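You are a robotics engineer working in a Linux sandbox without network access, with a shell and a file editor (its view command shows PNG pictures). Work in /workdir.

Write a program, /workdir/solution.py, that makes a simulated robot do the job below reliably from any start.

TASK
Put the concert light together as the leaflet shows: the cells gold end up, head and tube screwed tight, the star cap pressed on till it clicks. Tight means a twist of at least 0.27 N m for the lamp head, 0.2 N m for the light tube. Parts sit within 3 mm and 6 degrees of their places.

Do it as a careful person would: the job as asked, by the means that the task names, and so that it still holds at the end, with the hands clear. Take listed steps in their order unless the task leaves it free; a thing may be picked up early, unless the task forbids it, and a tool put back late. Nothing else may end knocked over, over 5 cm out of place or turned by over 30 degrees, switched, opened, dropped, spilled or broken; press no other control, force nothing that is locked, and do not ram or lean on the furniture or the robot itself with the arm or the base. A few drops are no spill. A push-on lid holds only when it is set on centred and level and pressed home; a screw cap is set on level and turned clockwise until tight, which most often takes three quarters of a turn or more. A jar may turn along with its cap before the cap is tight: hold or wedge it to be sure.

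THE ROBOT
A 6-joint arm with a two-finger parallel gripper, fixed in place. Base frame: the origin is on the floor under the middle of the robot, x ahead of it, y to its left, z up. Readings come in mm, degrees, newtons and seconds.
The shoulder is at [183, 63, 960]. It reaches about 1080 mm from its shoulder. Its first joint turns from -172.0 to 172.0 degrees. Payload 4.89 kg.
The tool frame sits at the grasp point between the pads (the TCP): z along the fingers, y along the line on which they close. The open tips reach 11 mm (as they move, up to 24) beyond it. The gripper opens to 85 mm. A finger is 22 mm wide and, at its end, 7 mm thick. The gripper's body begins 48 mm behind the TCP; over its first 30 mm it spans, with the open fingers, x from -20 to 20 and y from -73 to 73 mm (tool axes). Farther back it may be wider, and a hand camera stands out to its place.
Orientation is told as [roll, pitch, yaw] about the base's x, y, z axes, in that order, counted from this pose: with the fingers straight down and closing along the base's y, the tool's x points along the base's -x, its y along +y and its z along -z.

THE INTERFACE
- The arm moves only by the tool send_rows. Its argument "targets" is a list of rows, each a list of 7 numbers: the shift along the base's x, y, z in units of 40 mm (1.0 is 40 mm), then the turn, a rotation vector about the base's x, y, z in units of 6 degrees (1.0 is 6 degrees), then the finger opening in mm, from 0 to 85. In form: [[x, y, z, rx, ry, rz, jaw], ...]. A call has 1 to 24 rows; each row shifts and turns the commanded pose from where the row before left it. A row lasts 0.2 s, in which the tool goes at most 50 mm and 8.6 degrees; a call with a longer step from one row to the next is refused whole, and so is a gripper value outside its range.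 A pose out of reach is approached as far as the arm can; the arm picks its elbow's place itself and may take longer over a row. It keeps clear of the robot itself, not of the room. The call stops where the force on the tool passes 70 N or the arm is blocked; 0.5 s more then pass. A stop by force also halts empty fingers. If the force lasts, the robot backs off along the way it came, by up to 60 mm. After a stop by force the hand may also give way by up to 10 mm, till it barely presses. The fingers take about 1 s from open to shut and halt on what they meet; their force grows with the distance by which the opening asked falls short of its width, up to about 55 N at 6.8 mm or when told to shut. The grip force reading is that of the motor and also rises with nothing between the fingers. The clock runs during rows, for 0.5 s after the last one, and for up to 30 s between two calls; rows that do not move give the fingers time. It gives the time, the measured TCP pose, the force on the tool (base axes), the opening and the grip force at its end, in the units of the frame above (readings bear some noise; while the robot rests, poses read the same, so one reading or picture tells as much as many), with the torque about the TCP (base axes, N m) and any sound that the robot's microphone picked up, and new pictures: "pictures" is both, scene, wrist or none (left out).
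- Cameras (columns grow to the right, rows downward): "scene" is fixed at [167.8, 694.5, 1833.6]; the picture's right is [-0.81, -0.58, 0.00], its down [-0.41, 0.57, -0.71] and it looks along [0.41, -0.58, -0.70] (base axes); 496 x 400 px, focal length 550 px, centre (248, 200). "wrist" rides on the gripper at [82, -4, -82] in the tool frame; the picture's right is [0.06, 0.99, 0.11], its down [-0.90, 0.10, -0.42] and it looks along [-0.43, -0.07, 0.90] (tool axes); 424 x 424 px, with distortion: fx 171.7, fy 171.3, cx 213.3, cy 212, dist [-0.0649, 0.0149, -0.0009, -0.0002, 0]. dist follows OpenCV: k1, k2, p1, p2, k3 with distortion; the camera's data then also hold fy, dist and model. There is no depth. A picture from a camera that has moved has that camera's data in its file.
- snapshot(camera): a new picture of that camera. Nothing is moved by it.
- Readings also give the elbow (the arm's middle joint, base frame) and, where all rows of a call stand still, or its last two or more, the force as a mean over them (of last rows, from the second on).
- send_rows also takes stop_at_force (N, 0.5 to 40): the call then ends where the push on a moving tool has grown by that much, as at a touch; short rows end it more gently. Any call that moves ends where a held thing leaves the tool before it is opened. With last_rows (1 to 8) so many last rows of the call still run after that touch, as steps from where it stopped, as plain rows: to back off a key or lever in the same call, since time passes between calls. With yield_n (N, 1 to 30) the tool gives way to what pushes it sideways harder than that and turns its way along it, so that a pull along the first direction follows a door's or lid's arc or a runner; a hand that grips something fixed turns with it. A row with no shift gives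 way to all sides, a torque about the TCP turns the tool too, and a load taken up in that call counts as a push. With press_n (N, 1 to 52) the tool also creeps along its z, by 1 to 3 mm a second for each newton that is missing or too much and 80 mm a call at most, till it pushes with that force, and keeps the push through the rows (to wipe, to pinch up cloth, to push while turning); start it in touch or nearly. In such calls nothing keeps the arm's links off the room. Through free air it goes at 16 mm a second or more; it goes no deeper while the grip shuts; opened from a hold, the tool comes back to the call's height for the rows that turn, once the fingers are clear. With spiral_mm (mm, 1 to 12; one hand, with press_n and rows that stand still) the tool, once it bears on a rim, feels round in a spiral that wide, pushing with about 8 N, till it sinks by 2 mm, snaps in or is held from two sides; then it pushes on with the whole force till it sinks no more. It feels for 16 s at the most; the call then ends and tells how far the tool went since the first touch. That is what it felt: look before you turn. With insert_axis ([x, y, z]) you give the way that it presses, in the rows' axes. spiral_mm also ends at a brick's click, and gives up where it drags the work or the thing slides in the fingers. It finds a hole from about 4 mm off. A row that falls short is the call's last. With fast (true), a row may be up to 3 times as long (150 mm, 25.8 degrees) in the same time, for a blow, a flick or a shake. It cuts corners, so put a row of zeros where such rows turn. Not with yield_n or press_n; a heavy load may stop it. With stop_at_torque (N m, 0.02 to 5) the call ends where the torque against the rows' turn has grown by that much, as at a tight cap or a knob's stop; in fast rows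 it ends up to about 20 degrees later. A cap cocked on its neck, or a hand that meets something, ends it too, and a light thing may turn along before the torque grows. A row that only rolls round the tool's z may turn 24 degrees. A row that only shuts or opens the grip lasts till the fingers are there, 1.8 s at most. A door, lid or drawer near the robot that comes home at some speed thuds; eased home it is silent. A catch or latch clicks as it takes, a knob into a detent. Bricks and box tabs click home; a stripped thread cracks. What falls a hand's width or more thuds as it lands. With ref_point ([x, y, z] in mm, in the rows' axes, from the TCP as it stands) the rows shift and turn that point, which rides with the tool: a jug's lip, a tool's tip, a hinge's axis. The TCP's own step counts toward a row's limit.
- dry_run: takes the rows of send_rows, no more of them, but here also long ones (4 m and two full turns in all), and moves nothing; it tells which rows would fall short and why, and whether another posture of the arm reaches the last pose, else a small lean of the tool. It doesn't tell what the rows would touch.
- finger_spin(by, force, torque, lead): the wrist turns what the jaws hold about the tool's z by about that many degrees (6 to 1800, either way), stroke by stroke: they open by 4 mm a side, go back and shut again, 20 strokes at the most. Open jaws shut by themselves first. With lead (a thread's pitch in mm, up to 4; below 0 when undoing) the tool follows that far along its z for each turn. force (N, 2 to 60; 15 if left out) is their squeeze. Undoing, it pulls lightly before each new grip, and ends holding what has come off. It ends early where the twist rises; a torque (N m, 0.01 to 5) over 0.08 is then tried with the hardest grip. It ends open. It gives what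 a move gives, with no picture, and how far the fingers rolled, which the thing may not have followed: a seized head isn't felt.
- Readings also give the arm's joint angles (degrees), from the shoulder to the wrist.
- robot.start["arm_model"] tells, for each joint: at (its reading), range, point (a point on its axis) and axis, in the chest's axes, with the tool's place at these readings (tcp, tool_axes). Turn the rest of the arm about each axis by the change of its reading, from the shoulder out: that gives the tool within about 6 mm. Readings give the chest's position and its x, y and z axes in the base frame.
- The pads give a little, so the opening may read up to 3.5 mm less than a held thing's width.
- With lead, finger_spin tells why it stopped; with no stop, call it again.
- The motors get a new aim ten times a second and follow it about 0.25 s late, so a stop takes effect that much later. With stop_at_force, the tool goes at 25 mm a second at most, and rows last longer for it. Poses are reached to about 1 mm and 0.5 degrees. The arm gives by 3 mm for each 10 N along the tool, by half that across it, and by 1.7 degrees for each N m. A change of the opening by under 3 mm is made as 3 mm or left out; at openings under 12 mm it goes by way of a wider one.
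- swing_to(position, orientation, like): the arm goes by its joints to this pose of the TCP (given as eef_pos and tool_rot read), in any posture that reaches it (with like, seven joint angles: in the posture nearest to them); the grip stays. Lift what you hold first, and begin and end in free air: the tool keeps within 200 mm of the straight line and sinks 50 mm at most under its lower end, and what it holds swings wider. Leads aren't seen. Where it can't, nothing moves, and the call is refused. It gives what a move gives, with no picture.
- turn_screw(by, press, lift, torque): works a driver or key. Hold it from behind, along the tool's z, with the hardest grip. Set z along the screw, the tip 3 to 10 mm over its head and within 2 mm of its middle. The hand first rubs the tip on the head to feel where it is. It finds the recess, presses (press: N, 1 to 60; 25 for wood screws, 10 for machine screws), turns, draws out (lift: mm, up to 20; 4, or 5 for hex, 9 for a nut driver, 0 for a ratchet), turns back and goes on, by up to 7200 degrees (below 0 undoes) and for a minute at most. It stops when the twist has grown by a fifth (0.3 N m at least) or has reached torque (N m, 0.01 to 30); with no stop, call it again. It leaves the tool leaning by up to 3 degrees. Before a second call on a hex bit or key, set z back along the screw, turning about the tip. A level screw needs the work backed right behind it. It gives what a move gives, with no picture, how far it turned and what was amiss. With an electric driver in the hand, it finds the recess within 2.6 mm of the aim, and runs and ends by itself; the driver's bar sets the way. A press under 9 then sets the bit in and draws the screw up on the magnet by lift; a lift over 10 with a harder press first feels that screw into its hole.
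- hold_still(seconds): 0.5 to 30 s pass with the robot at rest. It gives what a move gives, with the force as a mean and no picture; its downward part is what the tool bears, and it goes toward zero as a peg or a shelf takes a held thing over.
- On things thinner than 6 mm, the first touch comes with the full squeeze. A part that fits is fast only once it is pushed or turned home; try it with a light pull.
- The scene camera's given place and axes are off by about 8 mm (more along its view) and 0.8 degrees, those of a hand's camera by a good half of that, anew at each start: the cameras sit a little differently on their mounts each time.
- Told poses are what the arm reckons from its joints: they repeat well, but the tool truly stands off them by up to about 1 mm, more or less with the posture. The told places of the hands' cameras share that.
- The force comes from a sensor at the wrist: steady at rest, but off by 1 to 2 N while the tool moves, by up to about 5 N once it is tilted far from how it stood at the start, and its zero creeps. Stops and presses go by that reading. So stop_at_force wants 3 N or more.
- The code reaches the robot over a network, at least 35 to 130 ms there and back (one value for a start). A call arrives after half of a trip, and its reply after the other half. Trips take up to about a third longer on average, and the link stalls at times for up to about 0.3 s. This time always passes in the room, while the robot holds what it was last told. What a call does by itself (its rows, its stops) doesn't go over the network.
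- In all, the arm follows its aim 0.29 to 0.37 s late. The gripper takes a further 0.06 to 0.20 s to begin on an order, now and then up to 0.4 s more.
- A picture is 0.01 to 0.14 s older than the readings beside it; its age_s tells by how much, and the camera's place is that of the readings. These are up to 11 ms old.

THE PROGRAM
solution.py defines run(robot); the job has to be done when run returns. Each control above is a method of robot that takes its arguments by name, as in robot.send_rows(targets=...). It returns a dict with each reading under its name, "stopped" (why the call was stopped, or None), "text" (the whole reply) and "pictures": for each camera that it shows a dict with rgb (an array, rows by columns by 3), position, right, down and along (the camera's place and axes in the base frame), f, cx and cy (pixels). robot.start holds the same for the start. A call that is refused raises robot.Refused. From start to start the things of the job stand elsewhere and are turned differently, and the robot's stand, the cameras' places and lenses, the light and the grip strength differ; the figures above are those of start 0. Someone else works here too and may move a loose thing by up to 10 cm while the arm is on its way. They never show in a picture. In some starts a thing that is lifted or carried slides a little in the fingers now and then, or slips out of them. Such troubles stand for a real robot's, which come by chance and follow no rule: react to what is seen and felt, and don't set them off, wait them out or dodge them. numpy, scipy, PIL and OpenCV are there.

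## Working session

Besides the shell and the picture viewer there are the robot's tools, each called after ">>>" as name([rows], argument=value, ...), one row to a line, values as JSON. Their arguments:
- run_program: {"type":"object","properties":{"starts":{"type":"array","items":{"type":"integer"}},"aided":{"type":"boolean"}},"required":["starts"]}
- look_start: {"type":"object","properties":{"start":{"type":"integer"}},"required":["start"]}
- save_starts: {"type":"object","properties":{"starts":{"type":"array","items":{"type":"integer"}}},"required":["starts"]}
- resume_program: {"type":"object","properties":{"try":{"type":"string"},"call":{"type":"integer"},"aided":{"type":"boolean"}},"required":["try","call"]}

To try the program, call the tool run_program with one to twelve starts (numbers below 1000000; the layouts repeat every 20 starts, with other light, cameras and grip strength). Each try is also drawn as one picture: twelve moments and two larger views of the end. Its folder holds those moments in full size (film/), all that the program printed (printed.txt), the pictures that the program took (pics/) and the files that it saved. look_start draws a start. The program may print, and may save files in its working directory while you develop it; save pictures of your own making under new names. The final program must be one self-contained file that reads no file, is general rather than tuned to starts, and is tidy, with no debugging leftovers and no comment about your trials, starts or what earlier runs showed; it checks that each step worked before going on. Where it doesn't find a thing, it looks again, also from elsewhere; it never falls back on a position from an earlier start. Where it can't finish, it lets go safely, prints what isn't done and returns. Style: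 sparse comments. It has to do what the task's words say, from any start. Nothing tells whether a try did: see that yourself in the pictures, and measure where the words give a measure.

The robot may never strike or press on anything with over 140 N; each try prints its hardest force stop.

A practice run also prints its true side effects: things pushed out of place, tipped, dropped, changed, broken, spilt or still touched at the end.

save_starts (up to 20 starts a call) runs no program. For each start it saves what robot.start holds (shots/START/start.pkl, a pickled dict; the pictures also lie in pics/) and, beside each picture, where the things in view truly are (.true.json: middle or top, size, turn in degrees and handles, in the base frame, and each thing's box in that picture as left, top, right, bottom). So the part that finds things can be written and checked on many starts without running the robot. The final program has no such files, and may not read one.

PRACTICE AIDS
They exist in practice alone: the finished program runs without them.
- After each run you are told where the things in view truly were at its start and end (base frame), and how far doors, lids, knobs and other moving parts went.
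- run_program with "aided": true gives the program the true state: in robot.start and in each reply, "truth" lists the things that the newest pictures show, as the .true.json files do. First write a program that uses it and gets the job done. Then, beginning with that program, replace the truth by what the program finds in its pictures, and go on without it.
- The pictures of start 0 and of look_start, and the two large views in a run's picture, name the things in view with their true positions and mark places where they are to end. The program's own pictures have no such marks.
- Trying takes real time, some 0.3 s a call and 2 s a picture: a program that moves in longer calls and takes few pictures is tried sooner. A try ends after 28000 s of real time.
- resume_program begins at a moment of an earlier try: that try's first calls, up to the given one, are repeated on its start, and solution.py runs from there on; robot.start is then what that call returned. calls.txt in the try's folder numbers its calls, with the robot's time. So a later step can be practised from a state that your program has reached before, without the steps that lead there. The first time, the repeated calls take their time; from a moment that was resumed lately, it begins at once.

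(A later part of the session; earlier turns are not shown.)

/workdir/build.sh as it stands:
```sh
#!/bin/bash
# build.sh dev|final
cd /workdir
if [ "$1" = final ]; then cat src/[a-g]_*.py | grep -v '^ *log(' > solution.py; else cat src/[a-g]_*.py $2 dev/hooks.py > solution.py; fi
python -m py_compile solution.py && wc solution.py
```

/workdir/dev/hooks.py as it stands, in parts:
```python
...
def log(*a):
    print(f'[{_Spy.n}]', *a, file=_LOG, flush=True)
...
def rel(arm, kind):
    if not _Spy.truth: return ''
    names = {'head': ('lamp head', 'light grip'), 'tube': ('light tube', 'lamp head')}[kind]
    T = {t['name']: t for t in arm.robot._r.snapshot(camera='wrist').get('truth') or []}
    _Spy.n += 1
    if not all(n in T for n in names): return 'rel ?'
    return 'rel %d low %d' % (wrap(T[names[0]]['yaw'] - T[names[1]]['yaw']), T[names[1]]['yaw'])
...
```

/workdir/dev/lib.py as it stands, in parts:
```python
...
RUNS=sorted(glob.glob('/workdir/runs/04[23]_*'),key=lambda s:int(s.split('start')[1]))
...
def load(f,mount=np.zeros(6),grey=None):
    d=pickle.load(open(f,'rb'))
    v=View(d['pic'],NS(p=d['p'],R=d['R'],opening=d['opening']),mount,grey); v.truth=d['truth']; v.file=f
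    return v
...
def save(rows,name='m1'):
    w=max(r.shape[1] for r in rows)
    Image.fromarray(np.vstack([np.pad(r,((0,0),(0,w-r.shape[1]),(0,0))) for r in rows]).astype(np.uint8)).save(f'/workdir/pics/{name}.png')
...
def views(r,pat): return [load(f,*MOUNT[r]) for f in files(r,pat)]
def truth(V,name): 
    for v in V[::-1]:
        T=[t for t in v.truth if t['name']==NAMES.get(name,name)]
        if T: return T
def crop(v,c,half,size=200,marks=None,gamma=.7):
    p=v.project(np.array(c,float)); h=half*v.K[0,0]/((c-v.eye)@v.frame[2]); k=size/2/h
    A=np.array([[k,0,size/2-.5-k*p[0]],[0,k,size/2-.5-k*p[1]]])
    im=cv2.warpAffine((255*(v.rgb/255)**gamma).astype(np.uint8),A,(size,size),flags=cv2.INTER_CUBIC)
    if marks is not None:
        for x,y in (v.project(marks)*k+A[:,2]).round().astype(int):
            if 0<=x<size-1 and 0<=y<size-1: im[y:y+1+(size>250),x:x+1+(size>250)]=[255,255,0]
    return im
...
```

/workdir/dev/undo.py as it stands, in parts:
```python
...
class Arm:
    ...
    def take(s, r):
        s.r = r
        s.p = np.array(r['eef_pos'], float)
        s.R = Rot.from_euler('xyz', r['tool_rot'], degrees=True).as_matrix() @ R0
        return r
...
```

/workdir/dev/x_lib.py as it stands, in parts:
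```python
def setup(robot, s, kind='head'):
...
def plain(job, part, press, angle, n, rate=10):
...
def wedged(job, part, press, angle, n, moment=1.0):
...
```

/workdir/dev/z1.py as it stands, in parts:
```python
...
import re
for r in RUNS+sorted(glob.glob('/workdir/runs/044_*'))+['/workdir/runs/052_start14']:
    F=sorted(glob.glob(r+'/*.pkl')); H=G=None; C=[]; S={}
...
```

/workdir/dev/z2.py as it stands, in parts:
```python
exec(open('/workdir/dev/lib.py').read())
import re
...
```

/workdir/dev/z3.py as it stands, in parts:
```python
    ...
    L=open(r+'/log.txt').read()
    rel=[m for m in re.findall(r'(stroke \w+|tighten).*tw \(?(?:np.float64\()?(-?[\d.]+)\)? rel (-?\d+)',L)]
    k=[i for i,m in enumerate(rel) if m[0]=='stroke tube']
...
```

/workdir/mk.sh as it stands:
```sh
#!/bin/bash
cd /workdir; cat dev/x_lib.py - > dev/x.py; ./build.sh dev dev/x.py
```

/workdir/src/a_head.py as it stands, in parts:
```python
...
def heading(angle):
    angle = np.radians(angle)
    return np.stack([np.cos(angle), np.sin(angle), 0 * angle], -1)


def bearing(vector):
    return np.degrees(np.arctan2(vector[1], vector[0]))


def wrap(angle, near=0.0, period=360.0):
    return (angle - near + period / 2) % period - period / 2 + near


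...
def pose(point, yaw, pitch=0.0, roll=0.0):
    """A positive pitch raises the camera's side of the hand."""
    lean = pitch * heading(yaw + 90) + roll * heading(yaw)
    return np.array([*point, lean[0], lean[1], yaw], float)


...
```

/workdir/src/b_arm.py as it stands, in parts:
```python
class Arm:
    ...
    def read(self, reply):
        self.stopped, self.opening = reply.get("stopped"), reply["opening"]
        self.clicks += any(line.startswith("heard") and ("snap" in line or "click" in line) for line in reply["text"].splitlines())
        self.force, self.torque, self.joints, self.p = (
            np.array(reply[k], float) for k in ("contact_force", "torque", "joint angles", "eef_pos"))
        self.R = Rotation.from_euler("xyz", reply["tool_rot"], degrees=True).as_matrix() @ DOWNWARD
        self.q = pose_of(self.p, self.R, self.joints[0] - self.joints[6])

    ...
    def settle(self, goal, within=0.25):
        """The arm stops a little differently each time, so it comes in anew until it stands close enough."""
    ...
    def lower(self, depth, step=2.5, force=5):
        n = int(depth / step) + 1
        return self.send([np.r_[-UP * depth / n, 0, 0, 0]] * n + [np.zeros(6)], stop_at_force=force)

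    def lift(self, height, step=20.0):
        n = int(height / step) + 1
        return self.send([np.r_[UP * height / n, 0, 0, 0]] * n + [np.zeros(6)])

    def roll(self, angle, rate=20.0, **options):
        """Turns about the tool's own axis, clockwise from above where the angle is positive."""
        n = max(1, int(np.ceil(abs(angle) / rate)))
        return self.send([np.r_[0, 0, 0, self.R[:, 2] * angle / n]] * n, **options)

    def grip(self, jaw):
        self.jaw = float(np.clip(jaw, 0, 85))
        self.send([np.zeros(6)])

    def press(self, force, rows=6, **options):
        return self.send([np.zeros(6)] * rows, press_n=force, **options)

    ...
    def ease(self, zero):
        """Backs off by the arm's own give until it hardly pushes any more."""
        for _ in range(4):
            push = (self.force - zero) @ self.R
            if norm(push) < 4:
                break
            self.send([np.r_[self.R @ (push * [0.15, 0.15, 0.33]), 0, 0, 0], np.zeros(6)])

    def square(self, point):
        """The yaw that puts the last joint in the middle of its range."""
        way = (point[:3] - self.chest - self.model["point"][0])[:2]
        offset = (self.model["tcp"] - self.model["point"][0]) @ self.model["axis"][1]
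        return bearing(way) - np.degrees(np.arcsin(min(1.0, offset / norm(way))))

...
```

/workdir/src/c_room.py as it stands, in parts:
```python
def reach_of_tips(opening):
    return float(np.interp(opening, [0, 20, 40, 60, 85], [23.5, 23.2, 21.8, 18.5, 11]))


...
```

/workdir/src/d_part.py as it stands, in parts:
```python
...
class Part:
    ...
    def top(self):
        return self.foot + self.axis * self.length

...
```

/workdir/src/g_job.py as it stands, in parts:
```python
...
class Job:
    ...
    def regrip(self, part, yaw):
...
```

```bash
cd /workdir && ls runs | tail -3; for r in $(ls -d runs/* | tail -2); do grep -hE 'placed|plain|wedged|heard|push' $r/log.txt | sed 's/np.float64//g'; done
```

```text
059_start6
060_start14
060_start6
[105] push [(1.2), (5, (1.1), (4.6)), (12, (1.0), (10.8)), (25, (0.9), (25.0)), (40, (0.6), (40.7)), (52, (0.6), (52.0)), (52, (0.6), (51.9)), (5, (1.2), (5.2))]
[167] push [(1.0), (5, (0.8), (5.0)), (12, (0.6), (11.9)), (25, (0.6), (26.1)), (40, (0.4), (39.8)), (52, (0.3), (51.1)), (52, (0.3), (51.0)), (5, (0.8), (5.4))]
[226] push [(1.4), (5, (1.3), (5.6)), (12, (1.2), (11.4)), (25, (0.7), (24.0)), (40, (0.6), (42.2)), (52, (0.4), (53.0)), (52, (0.4), (50.7)), (5, (1.1), (3.6))]
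[272] placed rel 83 low -87
[281] plain 30 300 0.01 z52.3 144/-88
[292] plain 30 300 0.02 z52.4 -155/-89
[304] plain 30 240 0.05 z52.5 -33/-91
[338] plain 40 15 0.03 z52.7 -48/-91 | 0.06 z52.6 -62/-92 | 0.22 z52.7 -73/-95 | 0.19 z52.7 -76/-107 | 0.32 z52.7 -79/-119 | 0.31 z52.7 -80/-133 | 0.29 z52.7 -83/-145 | 0.24 z52.6 -85/-158 | 0.29 z52.6 -87/-171 | 0.20 z52.6 -89/176 | 0.27 z52.6 -91/163 | 0.29 z52.5 -94/151
[371] wedged 30 12 0.35 l8.6 -100/145 | 0.50 l9.0 -105/139 | 0.53 l9.8 -106/133 | 0.42 l9.9 -106/128 after rel -102 low 124
[402] wedged 30 12 0.38 l9.5 -105/120 | 0.65 l10.3 -110/116 | 0.49 l10.2 -112/110 | 0.35 l10.2 -112/104 after rel -109 low 101
[82] push [(1.1), (5, (1.1), (3.2)), (12, (0.8), (11.7)), (25, (0.7), (24.7)), (40, (0.6), (41.7)), (52, (0.6), (52.7)), (52, (0.6), (52.6)), (5, (0.9), (5.5))]
[143] push [(1.2), (5, (1.0), (5.2)), (12, (0.9), (10.9)), (25, (0.7), (27.9)), (40, (0.4), (39.4)), (52, (0.3), (52.8)), (52, (0.3), (50.7)), (5, (1.1), (5.6))]
[196] push [(1.1), (5, (1.0), (5.0)), (12, (0.8), (11.6)), (25, (0.6), (25.1)), (40, (0.3), (41.0)), (52, (0.2), (53.8)), (52, (0.2), (51.7)), (5, (0.7), (5.4))]
[244] placed rel -179 low -93
[254] plain 30 300 0.05 z48.1 -119/-93
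[265] plain 30 300 0.05 z46.9 -58/-94
[277] plain 30 240 0.02 z47.5 62/-94
[314] plain 40 15 0.05 z48.5 47/-94 | 0.03 z48.1 32/-94 | 0.13 z47.6 17/-94 | 0.23 z47.0 13/-104 | 0.18 z46.2 11/-116 | 0.20 z45.5 8/-128 | 0.22 z44.8 7/-141 | 0.19 z44.5 5/-154 | 0.19 z43.4 4/-166 | 0.20 z43.2 2/-179 | 0.21 z42.5 1/168 | 0.17 z42.4 0/154
[351] wedged 30 12 0.26 l11.5 -5/150 | 0.43 l11.5 -7/147 | 0.48 l11.6 -12/144 | 0.37 l11.4 -12/139 after rel -5 low 133
[386] wedged 30 12 0.28 l11.7 -10/131 | 0.48 l11.3 -14/128 | 0.45 l11.6 -15/123 | 0.36 l11.4 -16/117 after rel -11 low 114
```

```bash
cd /workdir && grep -E '^(10[8-9]|11[0-4]) ' runs/059_start14/moves.txt | cut -c1-120; ./mk.sh <<'E'
def run(robot):
    job, arm, part = setup(robot, 1.016)
    plain(job, part, 8, 15, 14, 5)
    plain(job, part, 30, -30, 10)
E
```

```text
108 plain.press 169.1 [630.6, -48.1, 853.8] [-0.1, 0.0, 131.9] F [-6.0, 1.8, 31.4] T [0.14, 0.28, 0.03] o 38.1 
109 plain.roll 173.0 [630.8, -47.3, 852.7] [0.4, -0.3, -108.4] F [-1.0, 3.6, 28.0] T [0.03, 0.38, 0.01] o 38.1 
111 plain.ease 174.2 [630.6, -46.9, 852.8] [0.4, -0.3, -108.5] F [0.9, -0.3, 7.9] T [-0.08, 0.09, 0.0] o 38.1 
112 plain.ease 175.4 [629.9, -47.2, 852.8] [0.3, -0.2, -108.5] F [0.9, 0.0, 3.7] T [-0.05, 0.07, 0.0] o 38.1 
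113 plain.regrip.grip 176.7 [629.8, -46.9, 851.9] [0.3, -0.2, -108.5] F [0.4, 0.0, 0.9] T [-0.02, 0.05, -0.01] o 54.8 
114 plain.regrip.roll 180.0 [629.8, -46.8, 852.2] [-0.1, 0.8, 132.0] F [0.5, 0.2, 0.3] T [-0.04, 0.06, -0.02] o 54.8 
 1259  7610 62515 solution.py
```

>>> resume_program(try="059_start14", call=112, aided=true)

```text
start 14: the program ran to its end; ended at 240 s after 70 calls; force stops 0; side effects: wr head is still touched; wr head was turned back after it was tightened; picture: runs/061_start14/film.png
truly, at the start (base frame, mm): slim cell middle [594.0, 123.0, 763.0], turned -158.0 degrees; slim cell middle [584.0, 84.0, 763.0], turned 25.0 degrees; slim cell middle [575.0, 44.0, 763.0], turned -166.0 degrees; glitter rod middle [565.0, 3.0, 789.0], turned -123.0 degrees; lamp head middle [634.0, -183.0, 759.0], turned -23.0 degrees; light tube middle [527.0, -177.0, 753.0], turned -66.0 degrees; star cap middle [674.0, -302.0, 746.0], turned -13.0 degrees; light grip middle [630.0, -48.0, 787.0], turned -87.0 degrees
truly, at the end (base frame, mm): slim cell middle [594.0, 123.0, 763.0], turned -158.0 degrees; slim cell middle [584.0, 84.0, 763.0], turned 25.0 degrees; slim cell middle [575.0, 44.0, 763.0], turned -166.0 degrees; glitter rod middle [565.0, 3.0, 789.0], turned -123.0 degrees; lamp head middle [631.0, -47.0, 844.0], turned -37.0 degrees; light tube middle [527.0, -177.0, 753.0], turned -66.0 degrees; star cap middle [674.0, -302.0, 746.0], turned -13.0 degrees; light grip middle [630.0, -47.0, 787.0], turned 96.0 degrees; cell holder middle [580.0, 64.0, 748.0], turned -103.0 degrees; leaflet middle [788.0, 77.0, 869.0], turned -84.0 degrees
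```

```bash
cd /workdir && cat $(ls -d runs/* | tail -1)/log.txt; ./mk.sh <<'E'
def run(robot):
    job, arm, part = setup(robot, 1.016)
    for _ in range(3):
        wedged(job, part, 30, -12, 4, 1.3)
    plain(job, part, 30, -30, 10)
E
```

```text
[3] begin rel -38 low -91
[38] plain 8 15 0.04 z53.3 -47/-97 | 0.04 z53.0 -61/-98 | 0.04 z53.1 -63/-111 | 0.08 z53.0 -63/-126 | 0.05 z53.1 -64/-140 | 0.09 z53.2 -64/-155 | 0.08 z53.2 -65/-169 | 0.04 z53.2 -65/176 | 0.05 z53.2 -65/161 | 0.04 z53.1 -65/146 | 0.02 z53.1 -65/131 | 0.03 z53.0 -66/117 | 0.05 z53.0 -66/102 | 0.06 z52.9 -66/87
[67] plain 30 -30 -0.08 z53.1 -41/92 | -0.06 z53.1 -11/92 | -0.00 z53.1 18/93 | -0.05 z53.3 48/93 | -0.03 z53.4 78/93 | -0.07 z53.4 107/94 | -0.03 z53.5 138/94 | -0.03 z53.4 167/95 | -0.06 z53.4 -163/95 | -0.06 z53.4 -133/96
[70] cpu 0
 1260  7614 62546 solution.py
```

>>> resume_program(try="060_start14", call=402, aided=true)

```text
start 14: the program ran to its end; ended at 743 s after 130 calls; force stops 0; side effects: wr head is still touched; wr head was turned back after it was tightened; picture: runs/062_start14/film.png
truly, at the start (base frame, mm): slim cell middle [594.0, 123.0, 763.0], turned -158.0 degrees; slim cell middle [584.0, 84.0, 763.0], turned 25.0 degrees; slim cell middle [575.0, 44.0, 763.0], turned -166.0 degrees; glitter rod middle [565.0, 3.0, 789.0], turned -123.0 degrees; lamp head middle [634.0, -183.0, 759.0], turned -23.0 degrees; light tube middle [527.0, -177.0, 753.0], turned -66.0 degrees; star cap middle [674.0, -302.0, 746.0], turned -13.0 degrees; light grip middle [630.0, -48.0, 787.0], turned -87.0 degrees
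truly, at the end (base frame, mm): glitter rod middle [565.0, 3.0, 789.0], turned -123.0 degrees; lamp head middle [630.0, -47.0, 844.0], turned 78.0 degrees; light tube middle [527.0, -177.0, 753.0], turned -66.0 degrees; star cap middle [674.0, -302.0, 746.0], turned -13.0 degrees; light grip middle [631.0, -48.0, 787.0], turned 124.0 degrees; cell holder middle [580.0, 64.0, 748.0], turned -103.0 degrees; leaflet middle [788.0, 77.0, 869.0], turned -84.0 degrees
```

```bash
cd /workdir && cat $(ls -d runs/* | tail -1)/log.txt
```

```text
[3] begin rel -109 low 101
[35] wedged 30 -12 -0.39 l7.9 -99/103 | -0.36 l9.1 -90/106 | -0.42 l9.3 -79/108 | -0.36 l9.8 -72/113 after rel -77 low 118
[68] wedged 30 -12 -0.06 l9.7 -67/120 | -0.02 l10.1 -56/121 | -0.00 l10.1 -43/121 | 0.03 l10.6 -30/120 after rel -30 low 120
[100] wedged 30 -12 -0.07 l6.8 -19/120 | -0.05 l8.0 -6/120 | -0.03 l9.2 6/120 | 0.05 l10.1 19/120 after rel 17 low 120
[128] plain 30 -30 -0.06 z48.0 45/121 | -0.05 z48.1 74/122 | -0.06 z48.2 104/122 | -0.07 z48.2 135/122 | -0.02 z48.2 165/122 | -0.06 z47.9 -165/122 | -0.05 z48.1 -136/123 | -0.06 z48.0 -106/123 | -0.05 z47.9 -76/123 | -0.06 z48.1 -46/124
[130] cpu 0
```

```bash
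cd /workdir && ./mk.sh <<'E'
def run(robot):
    job, arm, part = setup(robot, 1.016)
    for _ in range(5):
        plain(job, part, 18, 100, 3, 5)
    wedged(job, part, 30, 12, 4, 1.3)
E
```

```text
 1260  7615 62547 solution.py
```

>>> resume_program(try="059_start14", call=112, aided=true)

```text
start 14: the program ran to its end; ended at 362 s after 111 calls; force stops 0; side effects: wr head is still touched; picture: runs/063_start14/film.png
truly, at the start (base frame, mm): slim cell middle [594.0, 123.0, 763.0], turned -158.0 degrees; slim cell middle [584.0, 84.0, 763.0], turned 25.0 degrees; slim cell middle [575.0, 44.0, 763.0], turned -166.0 degrees; glitter rod middle [565.0, 3.0, 789.0], turned -123.0 degrees; lamp head middle [634.0, -183.0, 759.0], turned -23.0 degrees; light tube middle [527.0, -177.0, 753.0], turned -66.0 degrees; star cap middle [674.0, -302.0, 746.0], turned -13.0 degrees; light grip middle [630.0, -48.0, 787.0], turned -87.0 degrees
truly, at the end (base frame, mm): slim cell middle [594.0, 123.0, 763.0], turned -158.0 degrees; slim cell middle [584.0, 84.0, 763.0], turned 25.0 degrees; slim cell middle [575.0, 44.0, 763.0], turned -166.0 degrees; glitter rod middle [565.0, 3.0, 789.0], turned -123.0 degrees; lamp head middle [628.0, -47.0, 843.0], turned 173.0 degrees; light tube middle [527.0, -177.0, 753.0], turned -66.0 degrees; star cap middle [674.0, -302.0, 746.0], turned -13.0 degrees; light grip middle [629.0, -47.0, 787.0], turned -98.0 degrees; cell holder middle [580.0, 64.0, 748.0], turned -103.0 degrees; leaflet middle [788.0, 77.0, 869.0], turned -84.0 degrees
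```

```bash
cd /workdir && cat $(ls -d runs/* | tail -1)/log.txt; ./mk.sh <<'E'
def run(robot):
    job, arm, part = setup(robot, 1.016)
    plain(job, part, 52, 100, 3, 20)
    wedged(job, part, 30, 12, 4, 1.3)
E
```

```text
[3] begin rel -38 low -91
[16] plain 18 100 0.10 z52.7 -77/-152 | 0.19 z52.4 -80/112 | 0.14 z52.2 -80/12
[30] plain 18 100 0.09 z52.8 -81/-87 | 0.09 z52.6 -82/175 | 0.19 z52.5 -83/76
[49] plain 18 100 0.05 z52.9 -84/-23 | 0.08 z52.6 -85/-122 | 0.04 z52.8 -85/139
[63] plain 18 100 0.08 z52.8 -85/39 | 0.10 z52.8 -86/-60 | 0.17 z52.7 -87/-159
[79] plain 18 100 0.16 z52.2 -87/102 | 0.15 z51.9 -89/4 | 0.09 z51.8 -89/-96
[111] wedged 30 12 0.76 l7.9 -89/-98 | 0.75 l8.7 -89/-98 | 0.90 l8.2 -89/-98 | 0.71 l8.1 -89/-98 after rel -89 low -98
[111] cpu 0
 1259  7611 62521 solution.py
```

>>> resume_program(try="060_start14", call=306, aided=true)

```text
start 14: the program ran to its end; ended at 560 s after 51 calls; force stops 0; side effects: wr head is still touched; picture: runs/064_start14/film.png
truly, at the start (base frame, mm): slim cell middle [594.0, 123.0, 763.0], turned -158.0 degrees; slim cell middle [584.0, 84.0, 763.0], turned 25.0 degrees; slim cell middle [575.0, 44.0, 763.0], turned -166.0 degrees; glitter rod middle [565.0, 3.0, 789.0], turned -123.0 degrees; lamp head middle [634.0, -183.0, 759.0], turned -23.0 degrees; light tube middle [527.0, -177.0, 753.0], turned -66.0 degrees; star cap middle [674.0, -302.0, 746.0], turned -13.0 degrees; light grip middle [630.0, -48.0, 787.0], turned -87.0 degrees
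truly, at the end (base frame, mm): glitter rod middle [565.0, 3.0, 789.0], turned -123.0 degrees; lamp head middle [629.0, -47.0, 842.0], turned -66.0 degrees; light tube middle [527.0, -177.0, 753.0], turned -66.0 degrees; star cap middle [674.0, -302.0, 746.0], turned -13.0 degrees; light grip middle [629.0, -47.0, 787.0], turned 28.0 degrees; cell holder middle [580.0, 64.0, 748.0], turned -103.0 degrees; leaflet middle [788.0, 77.0, 869.0], turned -84.0 degrees
```

```bash
cd /workdir && cat $(ls -d runs/* | tail -1)/log.txt
```

```text
[3] begin rel -33 low -91
[16] plain 52 100 0.26 z48.8 -81/-139 | 0.30 z39.7 -85/131 | 0.19 z26.9 -87/50
[51] wedged 30 12 0.41 l9.6 -94/47 | 0.56 l9.9 -98/44 | 0.54 l10.3 -101/40 | 0.41 l9.8 -101/34 after rel -94 low 28
[51] cpu 0
```

```bash
cd /workdir && cat > dev/z4.py <<'E'
exec(open('/workdir/dev/lib.py').read())
for r in RUNS+sorted(glob.glob('/workdir/runs/044_*'))+['/workdir/runs/052_start14']+sorted(glob.glob('/workdir/runs/060_*')):
    F=sorted(glob.glob(r+'/*.pkl')); out=[]; C=None
    for f in F:
        T=pickle.load(open(f,'rb')).get('truth') or []
        d={}
        for t in T: d.setdefault(t['name'],[]).append(t)
        if 'light grip' in d:
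            g=d['light grip'][0]
            cs=[c for c in d.get('slim cell',[]) if np.hypot(*(np.subtract(c['centre'],g['centre'])[:2]))<10]
            if len(cs)==3: C=[(int(wrap(bearing(np.subtract(c['centre'],g['centre']))-g['yaw'])),int(wrap(c['yaw']-g['yaw'])),c['tilt']) for c in cs]
            if 'lamp head' in d:
                h=d['lamp head'][0]
                if np.hypot(*(np.subtract(h['centre'],g['centre'])[:2]))<3:
                    v=int(wrap(h['yaw']-g['yaw']))
                    if not out or abs(out[-1]-v)>1: out.append(v)
    print(r[-11:],out[-5:],C)
print(T[0])
E
OMP_NUM_THREADS=1 python dev/z4.py; ./mk.sh <<'E'
def run(robot):
    job, arm, part = setup(robot, 0.991)
    plain(job, part, 45, 30, 3, 10)
    wedged(job, part, 8, 12, 4, 1.3)
    wedged(job, part, 8, 12, 4, 1.3)
    plain(job, part, 45, -30, 2, 10)
    wedged(job, part, 8, 12, 4, 1.3)
    wedged(job, part, 8, 12, 4, 1.3)
    wedged(job, part, 8, 12, 4, 1.3)
    plain(job, part, 45, 30, 5, 10)
    wedged(job, part, 8, 12, 4, 1.3)
E
```

```text
/042_start0 [-17, 135, 139, 128] [(85, 62, 1), (-144, 30, 1), (-38, 94, 0)]
/043_start1 [-121, -67] [(91, 49, 0), (-147, 149, 0), (-24, 29, 0)]
/043_start2 [90, -154, -160] [(91, 123, 0), (-149, -64, 0), (-32, -151, 0)]
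/042_start3 [-61, 89] [(94, -14, 0), (-155, -86, 0), (-29, 137, 0)]
/043_start4 [-67, -62] [(84, -16, 0), (-155, -170, 0), (-40, -150, 0)]
/042_start5 [99, -16, -22] [(93, -152, 0), (-153, -20, 0), (-33, 121, 0)]
/042_start6 [-164, 5, 1] [(83, -87, 0), (-150, 125, 0), (-36, 76, 0)]
/043_start7 [149, -164] [(89, 70, 0), (-150, -44, 0), (-30, 61, 0)]
/042_start8 [-34, 118] [(86, -1, 0), (-152, -130, 0), (-27, 54, 0)]
/042_start9 [] None
042_start10 [18, -95, -99] [(92, -146, 0), (-152, -142, 0), (-32, 153, 0)]
042_start11 [-170, 94] [(90, 96, 0), (-154, -137, 1), (-31, -92, 1)]
043_start12 [-31, -48] [(89, -136, 0), (-157, -98, 0), (-32, -158, 0)]
042_start13 [-22, 81, 78] [(96, -131, 0), (-152, -160, 0), (-30, 141, 0)]
042_start14 [92, -94, -97] [(84, -107, 0), (-154, 63, 0), (-31, 11, 0)]
043_start15 [99, -23, -27] [(83, -60, 0), (-153, 89, 0), (-25, -159, 0)]
043_start16 [37, 22, 12] [(85, 178, 1), (-146, 113, 1), (-25, 8, 1)]
043_start17 [-92, -32, -34] [(93, -15, 0), (-150, 42, 0), (-29, -36, 0)]
043_start18 [-166, -54, -57] [(88, -16, 0), (-150, 81, 0), (-31, 116, 0)]
043_start19 [-73, 7] [(91, 105, 0), (-149, 40, 0), (-23, -132, 0)]
/044_start1 [-121] [(-147, 46, 0), (-20, 150, 0), (90, 30, 0)]
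044_start12 [-31] [(-147, 179, 0), (-30, -105, 0), (89, -149, 0)]
/044_start4 [-67] [(-154, -13, 1), (-19, -178, 1), (85, -153, 1)]
/044_start7 [150] [(-149, 67, 0), (-35, -41, 0), (89, 54, 0)]
052_start14 [77, -142, -146] [(-154, -124, 0), (-32, 56, 0), (85, -157, 0)]
060_start14 [83] [(-26, -90, 0), (-153, 54, 0), (94, -150, 0)]
/060_start6 [-179] [(-153, -37, 0), (93, 138, 0), (-30, 91, 0)]
{'name': 'slim cell', 'centre': [629.0, -186.0, 818.0], 'size': [10.0, 10.0, 44.0], 'yaw': -130.0, 'tilt': 0, 'foot_top_z': [796.0, 840.0]}
 1266  7653 62777 solution.py
```

>>> resume_program(try="044_start1", call=252, aided=true)

```text
start 1: the program ran to its end; ended at 591 s after 224 calls; force stops 0; side effects: wr head is still touched; picture: runs/065_start1/film.png
truly, at the start (base frame, mm): slim cell middle [597.0, -21.0, 763.0], turned -106.0 degrees; slim cell middle [587.0, -59.0, 763.0], turned 20.0 degrees; slim cell middle [577.0, -98.0, 763.0], turned -147.0 degrees; glitter rod middle [566.0, -138.0, 788.0], turned 76.0 degrees; lamp head middle [624.0, -408.0, 759.0], turned 118.0 degrees; light tube middle [524.0, -487.0, 753.0], turned 123.0 degrees; star cap middle [397.0, -414.0, 746.0], turned -70.0 degrees; light grip middle [540.0, -240.0, 786.0], turned -99.0 degrees
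truly, at the end (base frame, mm): glitter rod middle [566.0, -138.0, 788.0], turned 76.0 degrees; lamp head middle [539.0, -240.0, 840.0], turned -72.0 degrees; light tube middle [524.0, -487.0, 753.0], turned 123.0 degrees; star cap middle [397.0, -414.0, 746.0], turned -70.0 degrees; light grip middle [540.0, -240.0, 786.0], turned 52.0 degrees; cell holder middle [582.0, -79.0, 748.0], turned -105.0 degrees; leaflet middle [819.0, -303.0, 861.0], turned -94.0 degrees
```

```bash
cd /workdir && cat $(ls -d runs/* | tail -1)/log.txt
```

```text
[3] begin rel -63 low 82
[16] plain 45 30 0.29 z52.6 -72/62 | 0.32 z52.7 -74/34 | 0.26 z52.6 -75/5
[51] wedged 8 12 0.42 l7.2 -81/-1 | 0.67 l7.0 -89/-4 | 0.60 l7.2 -94/-10 | 0.75 l7.1 -97/-18 after rel -92 low -24
[78] wedged 8 12 0.39 l6.6 -99/-28 | 0.55 l6.6 -102/-37 | 0.67 l7.0 -108/-43 | 0.66 l7.1 -109/-53 after rel -104 low -60
[89] plain 45 -30 -0.35 z52.0 -99/-35 | -0.26 z51.9 -98/-6
[119] wedged 8 12 0.50 l6.6 -107/-7 | 0.54 l6.5 -109/-17 | 0.77 l7.3 -112/-24 | 0.62 l7.5 -113/-34 after rel -106 low -42
[147] wedged 8 12 0.46 l7.3 -112/-46 | 0.59 l7.1 -114/-55 | 0.68 l7.2 -117/-63 | 0.79 l6.9 -117/-75 after rel -112 low -82
[174] wedged 8 12 0.37 l6.4 -115/-89 | 0.72 l7.3 -120/-94 | 0.52 l7.4 -121/-104 | 0.75 l7.5 -122/-112 after rel -118 low -118
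[194] plain 45 30 0.28 z51.9 -118/-147 | 0.24 z51.9 -118/-177 | 0.28 z51.8 -118/153 | 0.35 z51.9 -119/124 | 0.24 z51.9 -119/94
[224] wedged 8 12 0.73 l7.0 -124/88 | 0.67 l7.0 -127/80 | 0.87 l7.0 -129/70 | 0.68 l6.8 -131/60 after rel -124 low 52
[224] cpu 1
```

```bash
cd /workdir && cat >> dev/x_lib.py <<'E'


def probe(job, part):
    arm = job.arm
    arm.grip(55); arm.lift(50); arm.roll(arm.q[5] - arm.square(part.foot)); arm.grip(0)
    q = pose(np.r_[630.3, -47.8, part.top[2] + reach_of_tips(0) + 6], arm.square(part.foot))
    arm.settle(q, 0.3); arm.lower(14)
    out = []
    for f in (4, 4, 15, 30, 50, 30, 15, 4):
        arm.press(f, 10); out.append('%.0f:%.1f' % (arm.force[2], arm.p[2]))
    log('probe', ' '.join(out), rel(arm, part.kind))
    arm.lift(20)
E
./mk.sh <<'E'
def run(robot):
    job, arm, part = setup(robot, 1.016)
    probe(job, part)
    plain(job, part, 30, 30, 1, 10)
    probe(job, part)
    plain(job, part, 35, 30, 6, 10)
    probe(job, part)
    wedged(job, part, 12, 12, 4, 1.3)
    wedged(job, part, 12, 12, 4, 1.3)
    plain(job, part, 20, 30, 1, 10)
    probe(job, part)
E
```

```text
 1278  7688 63179 solution.py
```

>>> resume_program(try="059_start14", call=112, aided=true)

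```text
start 14: the program ran to its end; ended at 471 s after 193 calls; force stops 0; side effects: none; picture: runs/066_start14/film.png
truly, at the start (base frame, mm): slim cell middle [594.0, 123.0, 763.0], turned -158.0 degrees; slim cell middle [584.0, 84.0, 763.0], turned 25.0 degrees; slim cell middle [575.0, 44.0, 763.0], turned -166.0 degrees; glitter rod middle [565.0, 3.0, 789.0], turned -123.0 degrees; lamp head middle [634.0, -183.0, 759.0], turned -23.0 degrees; light tube middle [527.0, -177.0, 753.0], turned -66.0 degrees; star cap middle [674.0, -302.0, 746.0], turned -13.0 degrees; light grip middle [630.0, -48.0, 787.0], turned -87.0 degrees
truly, at the end (base frame, mm): slim cell middle [594.0, 123.0, 763.0], turned -158.0 degrees; slim cell middle [584.0, 84.0, 763.0], turned 25.0 degrees; slim cell middle [575.0, 44.0, 763.0], turned -166.0 degrees; glitter rod middle [565.0, 3.0, 789.0], turned -123.0 degrees; lamp head middle [631.0, -47.0, 842.0], turned -23.0 degrees; light tube middle [527.0, -177.0, 753.0], turned -66.0 degrees; star cap middle [674.0, -302.0, 746.0], turned -13.0 degrees; light grip middle [631.0, -47.0, 787.0], turned 66.0 degrees; cell holder middle [580.0, 64.0, 748.0], turned -103.0 degrees; leaflet middle [788.0, 77.0, 869.0], turned -84.0 degrees
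```

>>> resume_program(try="060_start14", call=306, aided=true)

```text
start 14: the program ran to its end; ended at 793 s after 191 calls; force stops 0; side effects: none; picture: runs/067_start14/film.png
truly, at the start (base frame, mm): slim cell middle [594.0, 123.0, 763.0], turned -158.0 degrees; slim cell middle [584.0, 84.0, 763.0], turned 25.0 degrees; slim cell middle [575.0, 44.0, 763.0], turned -166.0 degrees; glitter rod middle [565.0, 3.0, 789.0], turned -123.0 degrees; lamp head middle [634.0, -183.0, 759.0], turned -23.0 degrees; light tube middle [527.0, -177.0, 753.0], turned -66.0 degrees; star cap middle [674.0, -302.0, 746.0], turned -13.0 degrees; light grip middle [630.0, -48.0, 787.0], turned -87.0 degrees
truly, at the end (base frame, mm): glitter rod middle [565.0, 3.0, 789.0], turned -123.0 degrees; lamp head middle [631.0, -47.0, 842.0], turned -89.0 degrees; light tube middle [527.0, -177.0, 753.0], turned -66.0 degrees; star cap middle [674.0, -302.0, 746.0], turned -13.0 degrees; light grip middle [631.0, -47.0, 787.0], turned 13.0 degrees; cell holder middle [580.0, 64.0, 748.0], turned -103.0 degrees; leaflet middle [788.0, 77.0, 869.0], turned -84.0 degrees
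```

```bash
cd /workdir && for r in $(ls -d runs/* | tail -2); do cat $r/log.txt; done
```

```text
[3] begin rel -38 low -91
[21] probe 6:888.8 4:888.8 15:888.8 29:888.7 49:888.5 29:888.6 15:888.7 4:888.7 rel -38 low -91
[31] plain 30 30 0.10 z52.3 -67/-92
[54] probe 3:888.5 4:888.5 15:888.5 29:888.7 50:888.6 32:888.6 15:888.7 4:888.7 rel -67 low -92
[78] plain 35 30 0.18 z50.5 -82/-102 | 0.21 z50.5 -89/-125 | 0.24 z50.4 -89/-155 | 0.19 z50.4 -89/175 | 0.27 z50.3 -89/146 | 0.23 z50.1 -88/115
[95] probe 4:888.5 4:888.5 15:888.4 31:888.4 49:888.4 31:888.4 15:888.4 6:888.5 rel -89 low 115
[124] wedged 12 12 0.11 l5.9 -89/104 | 0.96 l7.2 -88/100 | 0.87 l7.1 -88/100 | 0.99 l6.6 -89/100 after rel -89 low 99
[156] wedged 12 12 0.67 l6.5 -89/97 | 1.10 l6.3 -89/96 | 0.86 l6.1 -89/96 | 0.59 l6.1 -89/96 after rel -89 low 96
[169] plain 20 30 0.15 z51.9 -88/66
[192] probe 4:888.6 4:888.6 13:888.6 31:888.5 49:888.2 31:888.3 15:888.4 4:888.5 rel -89 low 66
[193] cpu 1
[3] begin rel -33 low -91
[19] probe 4:888.8 4:888.8 15:888.7 29:888.7 49:888.2 31:888.3 15:888.5 4:888.7 rel -33 low -91
[29] plain 30 30 0.06 z52.4 -63/-91
[53] probe 4:888.5 4:888.5 15:888.4 31:888.3 49:888.0 31:888.1 15:888.3 4:888.8 rel -63 low -91
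[74] plain 35 30 0.16 z53.2 -77/-107 | 0.25 z53.2 -79/-135 | 0.15 z53.2 -79/-165 | 0.20 z53.6 -79/165 | 0.22 z53.6 -79/135 | 0.18 z53.6 -81/107
[92] probe 4:888.5 4:888.5 15:888.4 31:888.4 49:888.3 31:888.4 15:888.4 4:888.8 rel -76 low 102
[125] wedged 12 12 0.27 l7.1 -85/100 | 0.50 l7.0 -93/96 | 0.45 l8.1 -95/87 | 0.68 l8.2 -100/80 after rel -90 low 69
[158] wedged 12 12 0.31 l7.9 -97/65 | 0.48 l8.8 -104/61 | 0.41 l10.0 -106/56 | 0.62 l10.0 -107/48 after rel -101 low 42
[169] plain 20 30 0.07 z52.8 -102/13
[190] probe 4:888.4 4:888.4 15:888.3 28:888.2 49:888.3 30:888.3 15:888.4 4:888.5 rel -102 low 13
[191] cpu 1
```

```bash
cd /workdir && grep -E '^(28[0-5]) ' runs/044_start7/moves.txt | cut -c1-100; ./mk.sh <<'E'
def run(robot):
    job, arm, part = setup(robot, 0.991)
    for P in (50, 45, 40, 50, 45, 35, 50):
        plain(job, part, 45, -30, 3, 10)
        plain(job, part, P, 75, 3, 10)
    for P in (8, 20, 8):
        plain(job, part, 45, -30, 3, 10)
        plain(job, part, 15, 75, 2, 10)
        wedged(job, part, P, 8, 4, 1.3)
E
```

```text
280 fit_head.screw.roll 397.3 [451.5, -353.3, 859.6] [-0.3, 0.2, 153.1] F [2.4, 2.7, 30.9] T [0.26, 
282 fit_head.screw.ease 398.5 [451.1, -352.1, 859.5] [0.0, 0.2, 153.0] F [1.7, -1.5, 7.2] T [0.03, -
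283 fit_head.screw.ease 399.6 [451.2, -351.8, 859.5] [0.1, 0.1, 153.0] F [1.5, -3.0, 3.1] T [-0.01, 
284 fit_head.screw.regrip.grip 400.9 [450.5, -351.5, 859.2] [-0.3, -0.2, 153.0] F [0.5, -0.9, -0.1] 
285 fit_head.screw.regrip.roll 404.9 [450.7, -351.5, 859.4] [0.2, -0.4, 93.4] F [-0.3, -0.8, -0.1] T
 1276  7696 63180 solution.py
```

>>> resume_program(try="044_start1", call=252, aided=true)

```text
start 1: the program ran to its end; ended at 816 s after 391 calls; force stops 0; side effects: wr head is still touched; picture: runs/068_start1/film.png
truly, at the start (base frame, mm): slim cell middle [597.0, -21.0, 763.0], turned -106.0 degrees; slim cell middle [587.0, -59.0, 763.0], turned 20.0 degrees; slim cell middle [577.0, -98.0, 763.0], turned -147.0 degrees; glitter rod middle [566.0, -138.0, 788.0], turned 76.0 degrees; lamp head middle [624.0, -408.0, 759.0], turned 118.0 degrees; light tube middle [524.0, -487.0, 753.0], turned 123.0 degrees; star cap middle [397.0, -414.0, 746.0], turned -70.0 degrees; light grip middle [540.0, -240.0, 786.0], turned -99.0 degrees
truly, at the end (base frame, mm): glitter rod middle [566.0, -138.0, 788.0], turned 76.0 degrees; lamp head middle [539.0, -239.0, 840.0], turned -120.0 degrees; light tube middle [524.0, -487.0, 753.0], turned 123.0 degrees; star cap middle [397.0, -414.0, 746.0], turned -70.0 degrees; light grip middle [540.0, -239.0, 786.0], turned -29.0 degrees; cell holder middle [582.0, -79.0, 748.0], turned -105.0 degrees; leaflet middle [819.0, -303.0, 861.0], turned -94.0 degrees
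```

>>> resume_program(try="044_start7", call=293, aided=true)

```text
start 7: the program ran to its end; ended at 903 s after 395 calls; force stops 0; side effects: wr head is still touched; picture: runs/069_start7/film.png
truly, at the start (base frame, mm): slim cell middle [384.0, -135.0, 772.0], turned -57.0 degrees; slim cell middle [386.0, -175.0, 772.0], turned -143.0 degrees; slim cell middle [388.0, -214.0, 772.0], turned -84.0 degrees; glitter rod middle [390.0, -256.0, 797.0], turned 81.0 degrees; lamp head middle [409.0, -594.0, 768.0], turned 16.0 degrees; light tube middle [539.0, -328.0, 763.0], turned 179.0 degrees; star cap middle [288.0, -584.0, 755.0], turned -83.0 degrees; light grip middle [450.0, -352.0, 795.0], turned -104.0 degrees; cell holder middle [387.0, -195.0, 757.0], turned -87.0 degrees
truly, at the end (base frame, mm): glitter rod middle [390.0, -256.0, 797.0], turned 81.0 degrees; lamp head middle [448.0, -351.0, 849.0], turned 168.0 degrees; light tube middle [539.0, -328.0, 763.0], turned 179.0 degrees; star cap middle [288.0, -584.0, 755.0], turned -83.0 degrees; light grip middle [450.0, -351.0, 795.0], turned -28.0 degrees; cell holder middle [387.0, -195.0, 757.0], turned -87.0 degrees; leaflet middle [670.0, -450.0, 888.0], turned -105.0 degrees
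```

```bash
cd /workdir && for r in $(ls -d runs/* | tail -2); do cat $r/log.txt | sed -E 's/ z[0-9.]+//g'; done
```

```text
[3] begin rel -63 low 82
[17] plain 45 -30 -0.10 -42/91 | -0.06 -13/92 | -0.07 17/92
[32] plain 50 75 0.21 -56/91 | 0.32 -68/28 | 0.28 -68/-46
[48] plain 45 -30 -0.20 -66/-20 | -0.12 -42/-13 | -0.08 -13/-12
[63] plain 45 75 0.22 -67/-33 | 0.26 -68/-107 | 0.31 -68/178
[79] plain 45 -30 -0.27 -65/-156 | -0.20 -50/-141 | -0.07 -20/-141
[95] plain 40 75 0.25 -68/-167 | 0.27 -68/118 | 0.18 -68/43
[110] plain 45 -30 -0.22 -65/68 | -0.25 -58/91 | -0.08 -28/92
[125] plain 50 75 0.23 -68/57 | 0.27 -68/-17 | 0.28 -68/-92
[140] plain 45 -30 -0.31 -63/-68 | -0.08 -34/-67 | -0.07 -4/-67
[156] plain 45 75 0.26 -66/-80 | 0.23 -68/-152 | 0.25 -68/133
[171] plain 45 -30 -0.22 -65/159 | -0.15 -65/-171 | -0.18 -64/-142
[187] plain 35 75 0.16 -65/144 | 0.22 -65/70 | 0.19 -65/-5
[203] plain 45 -30 -0.28 -63/22 | -0.22 -50/39 | -0.08 -21/40
[219] plain 50 75 0.29 -68/13 | 0.26 -68/-62 | 0.24 -68/-137
[235] plain 45 -30 -0.26 -64/-112 | -0.09 -39/-106 | -0.07 -9/-106
[249] plain 15 75 0.07 -49/-141 | 0.07 -51/146
[276] wedged 8 8 0.21 l6.1 -58/145 | 0.22 l6.1 -64/143 | 0.17 l6.0 -72/143 | 0.39 l5.9 -78/142 after rel -74 low 137
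[292] plain 45 -30 -0.31 -53/145 | -0.24 -52/174 | -0.29 -51/-157
[305] plain 15 75 0.08 -71/149 | 0.08 -72/75
[336] wedged 20 8 0.14 l6.6 -78/73 | 0.37 l6.5 -83/71 | 0.50 l6.6 -89/69 | 0.64 l7.0 -93/65 after rel -85 low 56
[349] plain 45 -30 -0.25 -65/66 | -0.31 -64/95 | -0.23 -64/125
[362] plain 15 75 0.08 -80/66 | 0.11 -81/-8
[391] wedged 8 8 0.18 l7.0 -88/-9 | 0.25 l7.1 -92/-12 | 0.39 l7.1 -96/-16 | 0.59 l7.9 -100/-20 after rel -91 low -29
[391] cpu 1
[3] begin rel -163 low 89
[19] plain 45 -30 -0.24 -138/93 | -0.06 -110/95 | -0.06 -79/95
[35] plain 50 75 0.04 -153/94 | 0.24 -164/31 | 0.29 -163/-44
[51] plain 45 -30 -0.28 -137/-42 | -0.05 -108/-41 | -0.05 -77/-41
[66] plain 45 75 0.03 -151/-42 | 0.21 -164/-104 | 0.23 -163/-179
[81] plain 45 -30 -0.18 -138/-176 | -0.04 -108/-176 | -0.05 -79/-175
[100] plain 40 75 0.03 -152/-176 | 0.17 -164/121 | 0.26 -164/46
[117] plain 45 -30 -0.24 -136/47 | -0.04 -107/48 | -0.04 -77/48
[132] plain 50 75 0.03 -152/48 | 0.24 -163/-15 | 0.26 -164/-89
[148] plain 45 -30 -0.21 -137/-87 | -0.03 -108/-86 | -0.04 -78/-86
[168] plain 45 75 0.01 -152/-86 | 0.15 -164/-149 | 0.27 -164/136
[183] plain 45 -30 -0.24 -136/138 | -0.02 -107/139 | -0.04 -77/139
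[198] plain 35 75 0.01 -151/138 | 0.18 -164/76 | 0.22 -164/1
[213] plain 45 -30 -0.22 -136/2 | -0.05 -106/2 | -0.06 -77/3
[229] plain 50 75 -0.01 -150/2 | 0.25 -163/-59 | 0.29 -163/-134
[244] plain 45 -30 -0.20 -136/-132 | -0.05 -107/-131 | -0.06 -77/-131
[257] plain 15 75 0.03 -152/-131 | 0.06 -158/160
[286] wedged 8 8 0.33 l5.0 -163/158 | 0.89 l5.6 -163/153 | 0.72 l6.3 -163/151 | 0.93 l6.7 -164/150 after rel -163 low 148
[299] plain 45 -30 -0.24 -137/151 | -0.05 -108/152 | -0.03 -78/152
[312] plain 15 75 0.03 -151/151 | 0.11 -157/82
[342] wedged 20 8 0.43 l4.9 -164/82 | 0.73 l6.2 -163/77 | 0.71 l6.7 -164/71 | 1.35 l6.9 -164/64 after rel -164 low 61
[355] plain 45 -30 -0.08 -134/61 | -0.06 -106/62 | -0.06 -76/62
[368] plain 15 75 0.02 -150/62 | 0.09 -158/-5
[395] wedged 8 8 0.62 l5.4 -163/-6 | 1.06 l6.0 -164/-11 | 0.91 l6.4 -164/-17 | 1.08 l6.4 -164/-25 after rel -164 low -28
[395] cpu 2
```

```bash
cd /workdir && cat >> dev/x_lib.py <<'E'


def rock(job, part, press, angles, rate=10):
    arm = job.arm
    zero = job.regrip(part, arm.square(part.foot) + 120)
    arm.press(press)
    out = []
    for angle in angles:
        arm.roll(angle, rate, press_n=press)
        out.append('%d: %.2f %s' % (angle, (zero[1] - arm.torque) @ arm.R[:, 2], rel(arm, part.kind).replace('rel ', '').split(' low ')[0]))
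    log('rock', press, ' | '.join(out), 'z', arm.p[2])
    arm.ease(zero[0])
E
./mk.sh <<'E'
def run(robot):
    job, arm, part = setup(robot, 1.016)
    rock(job, part, 45, [80, -25, 50, -25, 50])
    rock(job, part, 45, [-5] * 6 + [5] * 8)
    for _ in range(4):
        wedged(job, part, 12, 8, 2, 1.3)
        rock(job, part, 48, [-25, 40, 30, -25, 40, 30])
    wedged(job, part, 12, 12, 4, 1.3)
E
```

```text
 1287  7744 63605 solution.py
```

>>> resume_program(try="060_start14", call=306, aided=true)

```text
start 14: the program ran to its end; ended at 810 s after 291 calls; force stops 0; side effects: wr head is still touched; picture: runs/070_start14/film.png
truly, at the start (base frame, mm): slim cell middle [594.0, 123.0, 763.0], turned -158.0 degrees; slim cell middle [584.0, 84.0, 763.0], turned 25.0 degrees; slim cell middle [575.0, 44.0, 763.0], turned -166.0 degrees; glitter rod middle [565.0, 3.0, 789.0], turned -123.0 degrees; lamp head middle [634.0, -183.0, 759.0], turned -23.0 degrees; light tube middle [527.0, -177.0, 753.0], turned -66.0 degrees; star cap middle [674.0, -302.0, 746.0], turned -13.0 degrees; light grip middle [630.0, -48.0, 787.0], turned -87.0 degrees
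truly, at the end (base frame, mm): glitter rod middle [565.0, 3.0, 789.0], turned -123.0 degrees; lamp head middle [629.0, -48.0, 842.0], turned 39.0 degrees; light tube middle [527.0, -177.0, 753.0], turned -66.0 degrees; star cap middle [674.0, -302.0, 746.0], turned -13.0 degrees; light grip middle [629.0, -47.0, 787.0], turned 149.0 degrees; cell holder middle [580.0, 64.0, 748.0], turned -103.0 degrees; leaflet middle [788.0, 77.0, 869.0], turned -84.0 degrees
```

```bash
cd /workdir && for r in $(ls -d runs/* | tail -1); do cat $r/log.txt | sed -E 's/ z[0-9.]+//g'; done
```

```text
[3] begin rel -33 low -91
[20] rock 45 80: 0.23 -78 | -25: -0.16 -56 | 50: 0.24 -83 | -25: -0.22 -65 | 50: 0.31 -86 z 852.2
[59] rock 45 -5: -0.04 -78 | -5: -0.09 -75 | -5: -0.11 -71 | -5: -0.13 -67 | -5: -0.19 -63 | -5: -0.19 -62 | 5: -0.02 -66 | 5: -0.00 -71 | 5: 0.05 -75 | 5: 0.07 -78 | 5: 0.15 -81 | 5: 0.25 -83 | 5: 0.30 -85 | 5: 0.34 -87 z 840.7
[88] wedged 12 8 0.10 l8.3 -86/175 | 0.28 l8.4 -92/173 after rel -88 low 169
[110] rock 48 -25: -0.28 -67 | 40: 0.27 -88 | 30: 0.37 -91 | -25: -0.21 -74 | 40: 0.37 -92 | 30: 0.33 -94 z 845.3
[140] wedged 12 8 0.23 l7.3 -94/83 | 0.35 l7.2 -100/81 after rel -95 low 75
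[162] rock 48 -25: -0.17 -83 | 40: 0.31 -96 | 30: 0.24 -96 | -25: -0.22 -77 | 40: 0.30 -88 | 30: 0.34 -91 z 824.7
[189] wedged 12 8 0.27 l7.6 -93/-7 | 0.45 l8.2 -98/-9 after rel -92 low -16
[211] rock 48 -25: -0.23 -81 | 40: 0.32 -95 | 30: 0.36 -96 | -25: -0.19 -77 | 40: 0.31 -94 | 30: 0.37 -94 z 830.7
[239] wedged 12 8 0.23 l8.2 -94/-96 | 0.50 l8.4 -99/-98 after rel -94 low -104
[260] rock 48 -25: -0.28 -82 | 40: 0.20 -97 | 30: 0.30 -99 | -25: -0.28 -83 | 40: 0.26 -99 | 30: 0.22 -99 z 832.0
[291] wedged 12 12 0.28 l7.5 -103/177 | 0.62 l8.3 -108/171 | 0.45 l8.2 -112/164 | 0.62 l8.3 -114/155 after rel -110 low 149
[291] cpu 1
```

```bash
cd /workdir && cat > dev/v4.py <<'E'
exec(open('/workdir/dev/lib.py').read())
rows=[]
for r in [RUNS[i] for i in (1,4,14)]:
    V=views(r,'fit_head.take.find')+views(r,'fit_head.take.pick')[:1]
    t=truth(V[:3],'head')[0]
    c=np.array(t['centre'])+[0,0,22]
    marks=c+heading(t['yaw']+90.+120*np.arange(3))*16
    rows.append(np.hstack([crop(v,c,24,280,marks) for v in V[:4]]))
save(rows)
E
OMP_NUM_THREADS=1 python dev/v4.py; grep -E '^(26[0-9]|27[0-3]) ' runs/060_start14/moves.txt | cut -c1-110; grep -n 'done rel' runs/043_start18/log.txt runs/042_start13/log.txt | head;  grep -E 'fit_head' runs/043_start18/moves.txt | tail -8 | cut -c1-110
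```

```text
260 put_head.insert.move.follow 429.3 [630.8, -48.2, 879.3] [0.1, 0.2, -18.6] F [-0.3, -0.3, 0.9] T [0.02, -0.
261 put_head.insert.move.follow 430.8 [631.4, -47.4, 866.3] [-0.4, 0.4, -18.1] F [0.5, -0.1, 0.9] T [-0.01, 0.
262 put_head.insert.recheck.in_hand 431.7 [631.5, -47.5, 866.5] [-0.4, 0.4, -18.1] F [0.4, 0.1, 1.0] T [-0.04,
264 put_head.insert.settle.follow 433.5 [630.3, -47.7, 866.8] [0.1, 0.1, -18.7] F [0.2, -0.1, 0.4] T [0.0, 0.0
265 put_head.insert.settle.follow 435.0 [630.4, -47.9, 866.9] [0.1, 0.0, -18.2] F [0.1, -0.2, 0.5] T [0.03, -0
266 put_head.insert.settle.follow 436.5 [630.6, -47.9, 867.1] [0.1, 0.0, -18.2] F [0.1, -1.0, 0.4] T [0.1, 0.0
267 put_head.insert.feel 437.7 [630.6, -47.9, 867.1] [0.1, 0.0, -18.2] F [-0.1, -0.7, 0.4] T [0.05, -0.02, 0.0
268 put_head.insert.feel 438.8 [630.6, -47.9, 867.1] [0.1, 0.0, -18.2] F [0.3, -0.5, 0.3] T [0.03, 0.04, -0.01
269 put_head.insert.feel 439.9 [630.6, -47.9, 867.1] [0.1, 0.0, -18.2] F [-0.3, -0.4, 0.6] T [0.01, -0.05, 0.0
270 put_head.insert.lower 441.9 [630.5, -47.6, 855.4] [0.1, 0.0, -18.2] F [0.1, 0.1, 1.0] T [-0.01, 0.0, 0.01]
271 put_head.release.grip 443.3 [630.5, -47.7, 855.3] [0.1, 0.0, -18.2] F [0.2, 0.0, 1.0] T [0.0, 0.01, 0.01] 
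273 plain.regrip.grip 444.3 [630.5, -47.7, 855.4] [0.1, 0.0, -18.2] F [0.0, -0.4, 0.8] T [0.05, -0.02, 0.01] o
runs/043_start18/log.txt:39:[281]   done rel -54 low 65
runs/043_start18/log.txt:62:[455]   done rel -169 low 154
runs/042_start13/log.txt:51:[342]   done rel 81 low -35
runs/042_start13/log.txt:75:[511]   done rel 154 low 117
273 fit_head.screw.roll 404.0 [648.2, -186.7, 850.7] [-7.3, -0.3, 36.5] F [-3.0, -6.8, 41.4] T [0.65, 0.52, 0.
275 fit_head.screw.roll 405.7 [648.1, -187.2, 850.6] [-7.0, -1.7, 25.1] F [-2.5, -3.7, 42.4] T [0.39, 0.62, 0.
277 fit_head.screw.move.follow 407.3 [654.4, -193.7, 849.6] [-1.6, -0.1, 23.6] F [-5.6, -1.4, 38.5] T [-0.4, -
278 fit_head.screw.ease 408.4 [654.1, -193.0, 849.6] [-1.8, -0.2, 23.4] F [0.6, -3.7, 10.1] T [-0.58, -0.36, -
279 fit_head.screw.ease 409.6 [654.0, -193.1, 849.6] [-1.7, -0.2, 23.4] F [1.8, -3.1, 3.8] T [-0.6, -0.42, 0.0
280 fit_head.screw.ease 410.7 [653.8, -193.5, 849.7] [-1.5, -0.3, 23.4] F [2.0, -2.2, 1.8] T [-0.5, -0.44, 0.0
282 fit_head.screw.grip 412.6 [653.8, -193.5, 849.7] [-1.5, -0.3, 23.4] F [-0.5, 0.9, -0.5] T [-0.16, -0.04, -
283 fit_head.screw.lift 414.1 [652.1, -191.0, 898.4] [-0.5, 0.2, 23.4] F [-0.6, 0.2, -0.5] T [-0.04, -0.06, -0
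```

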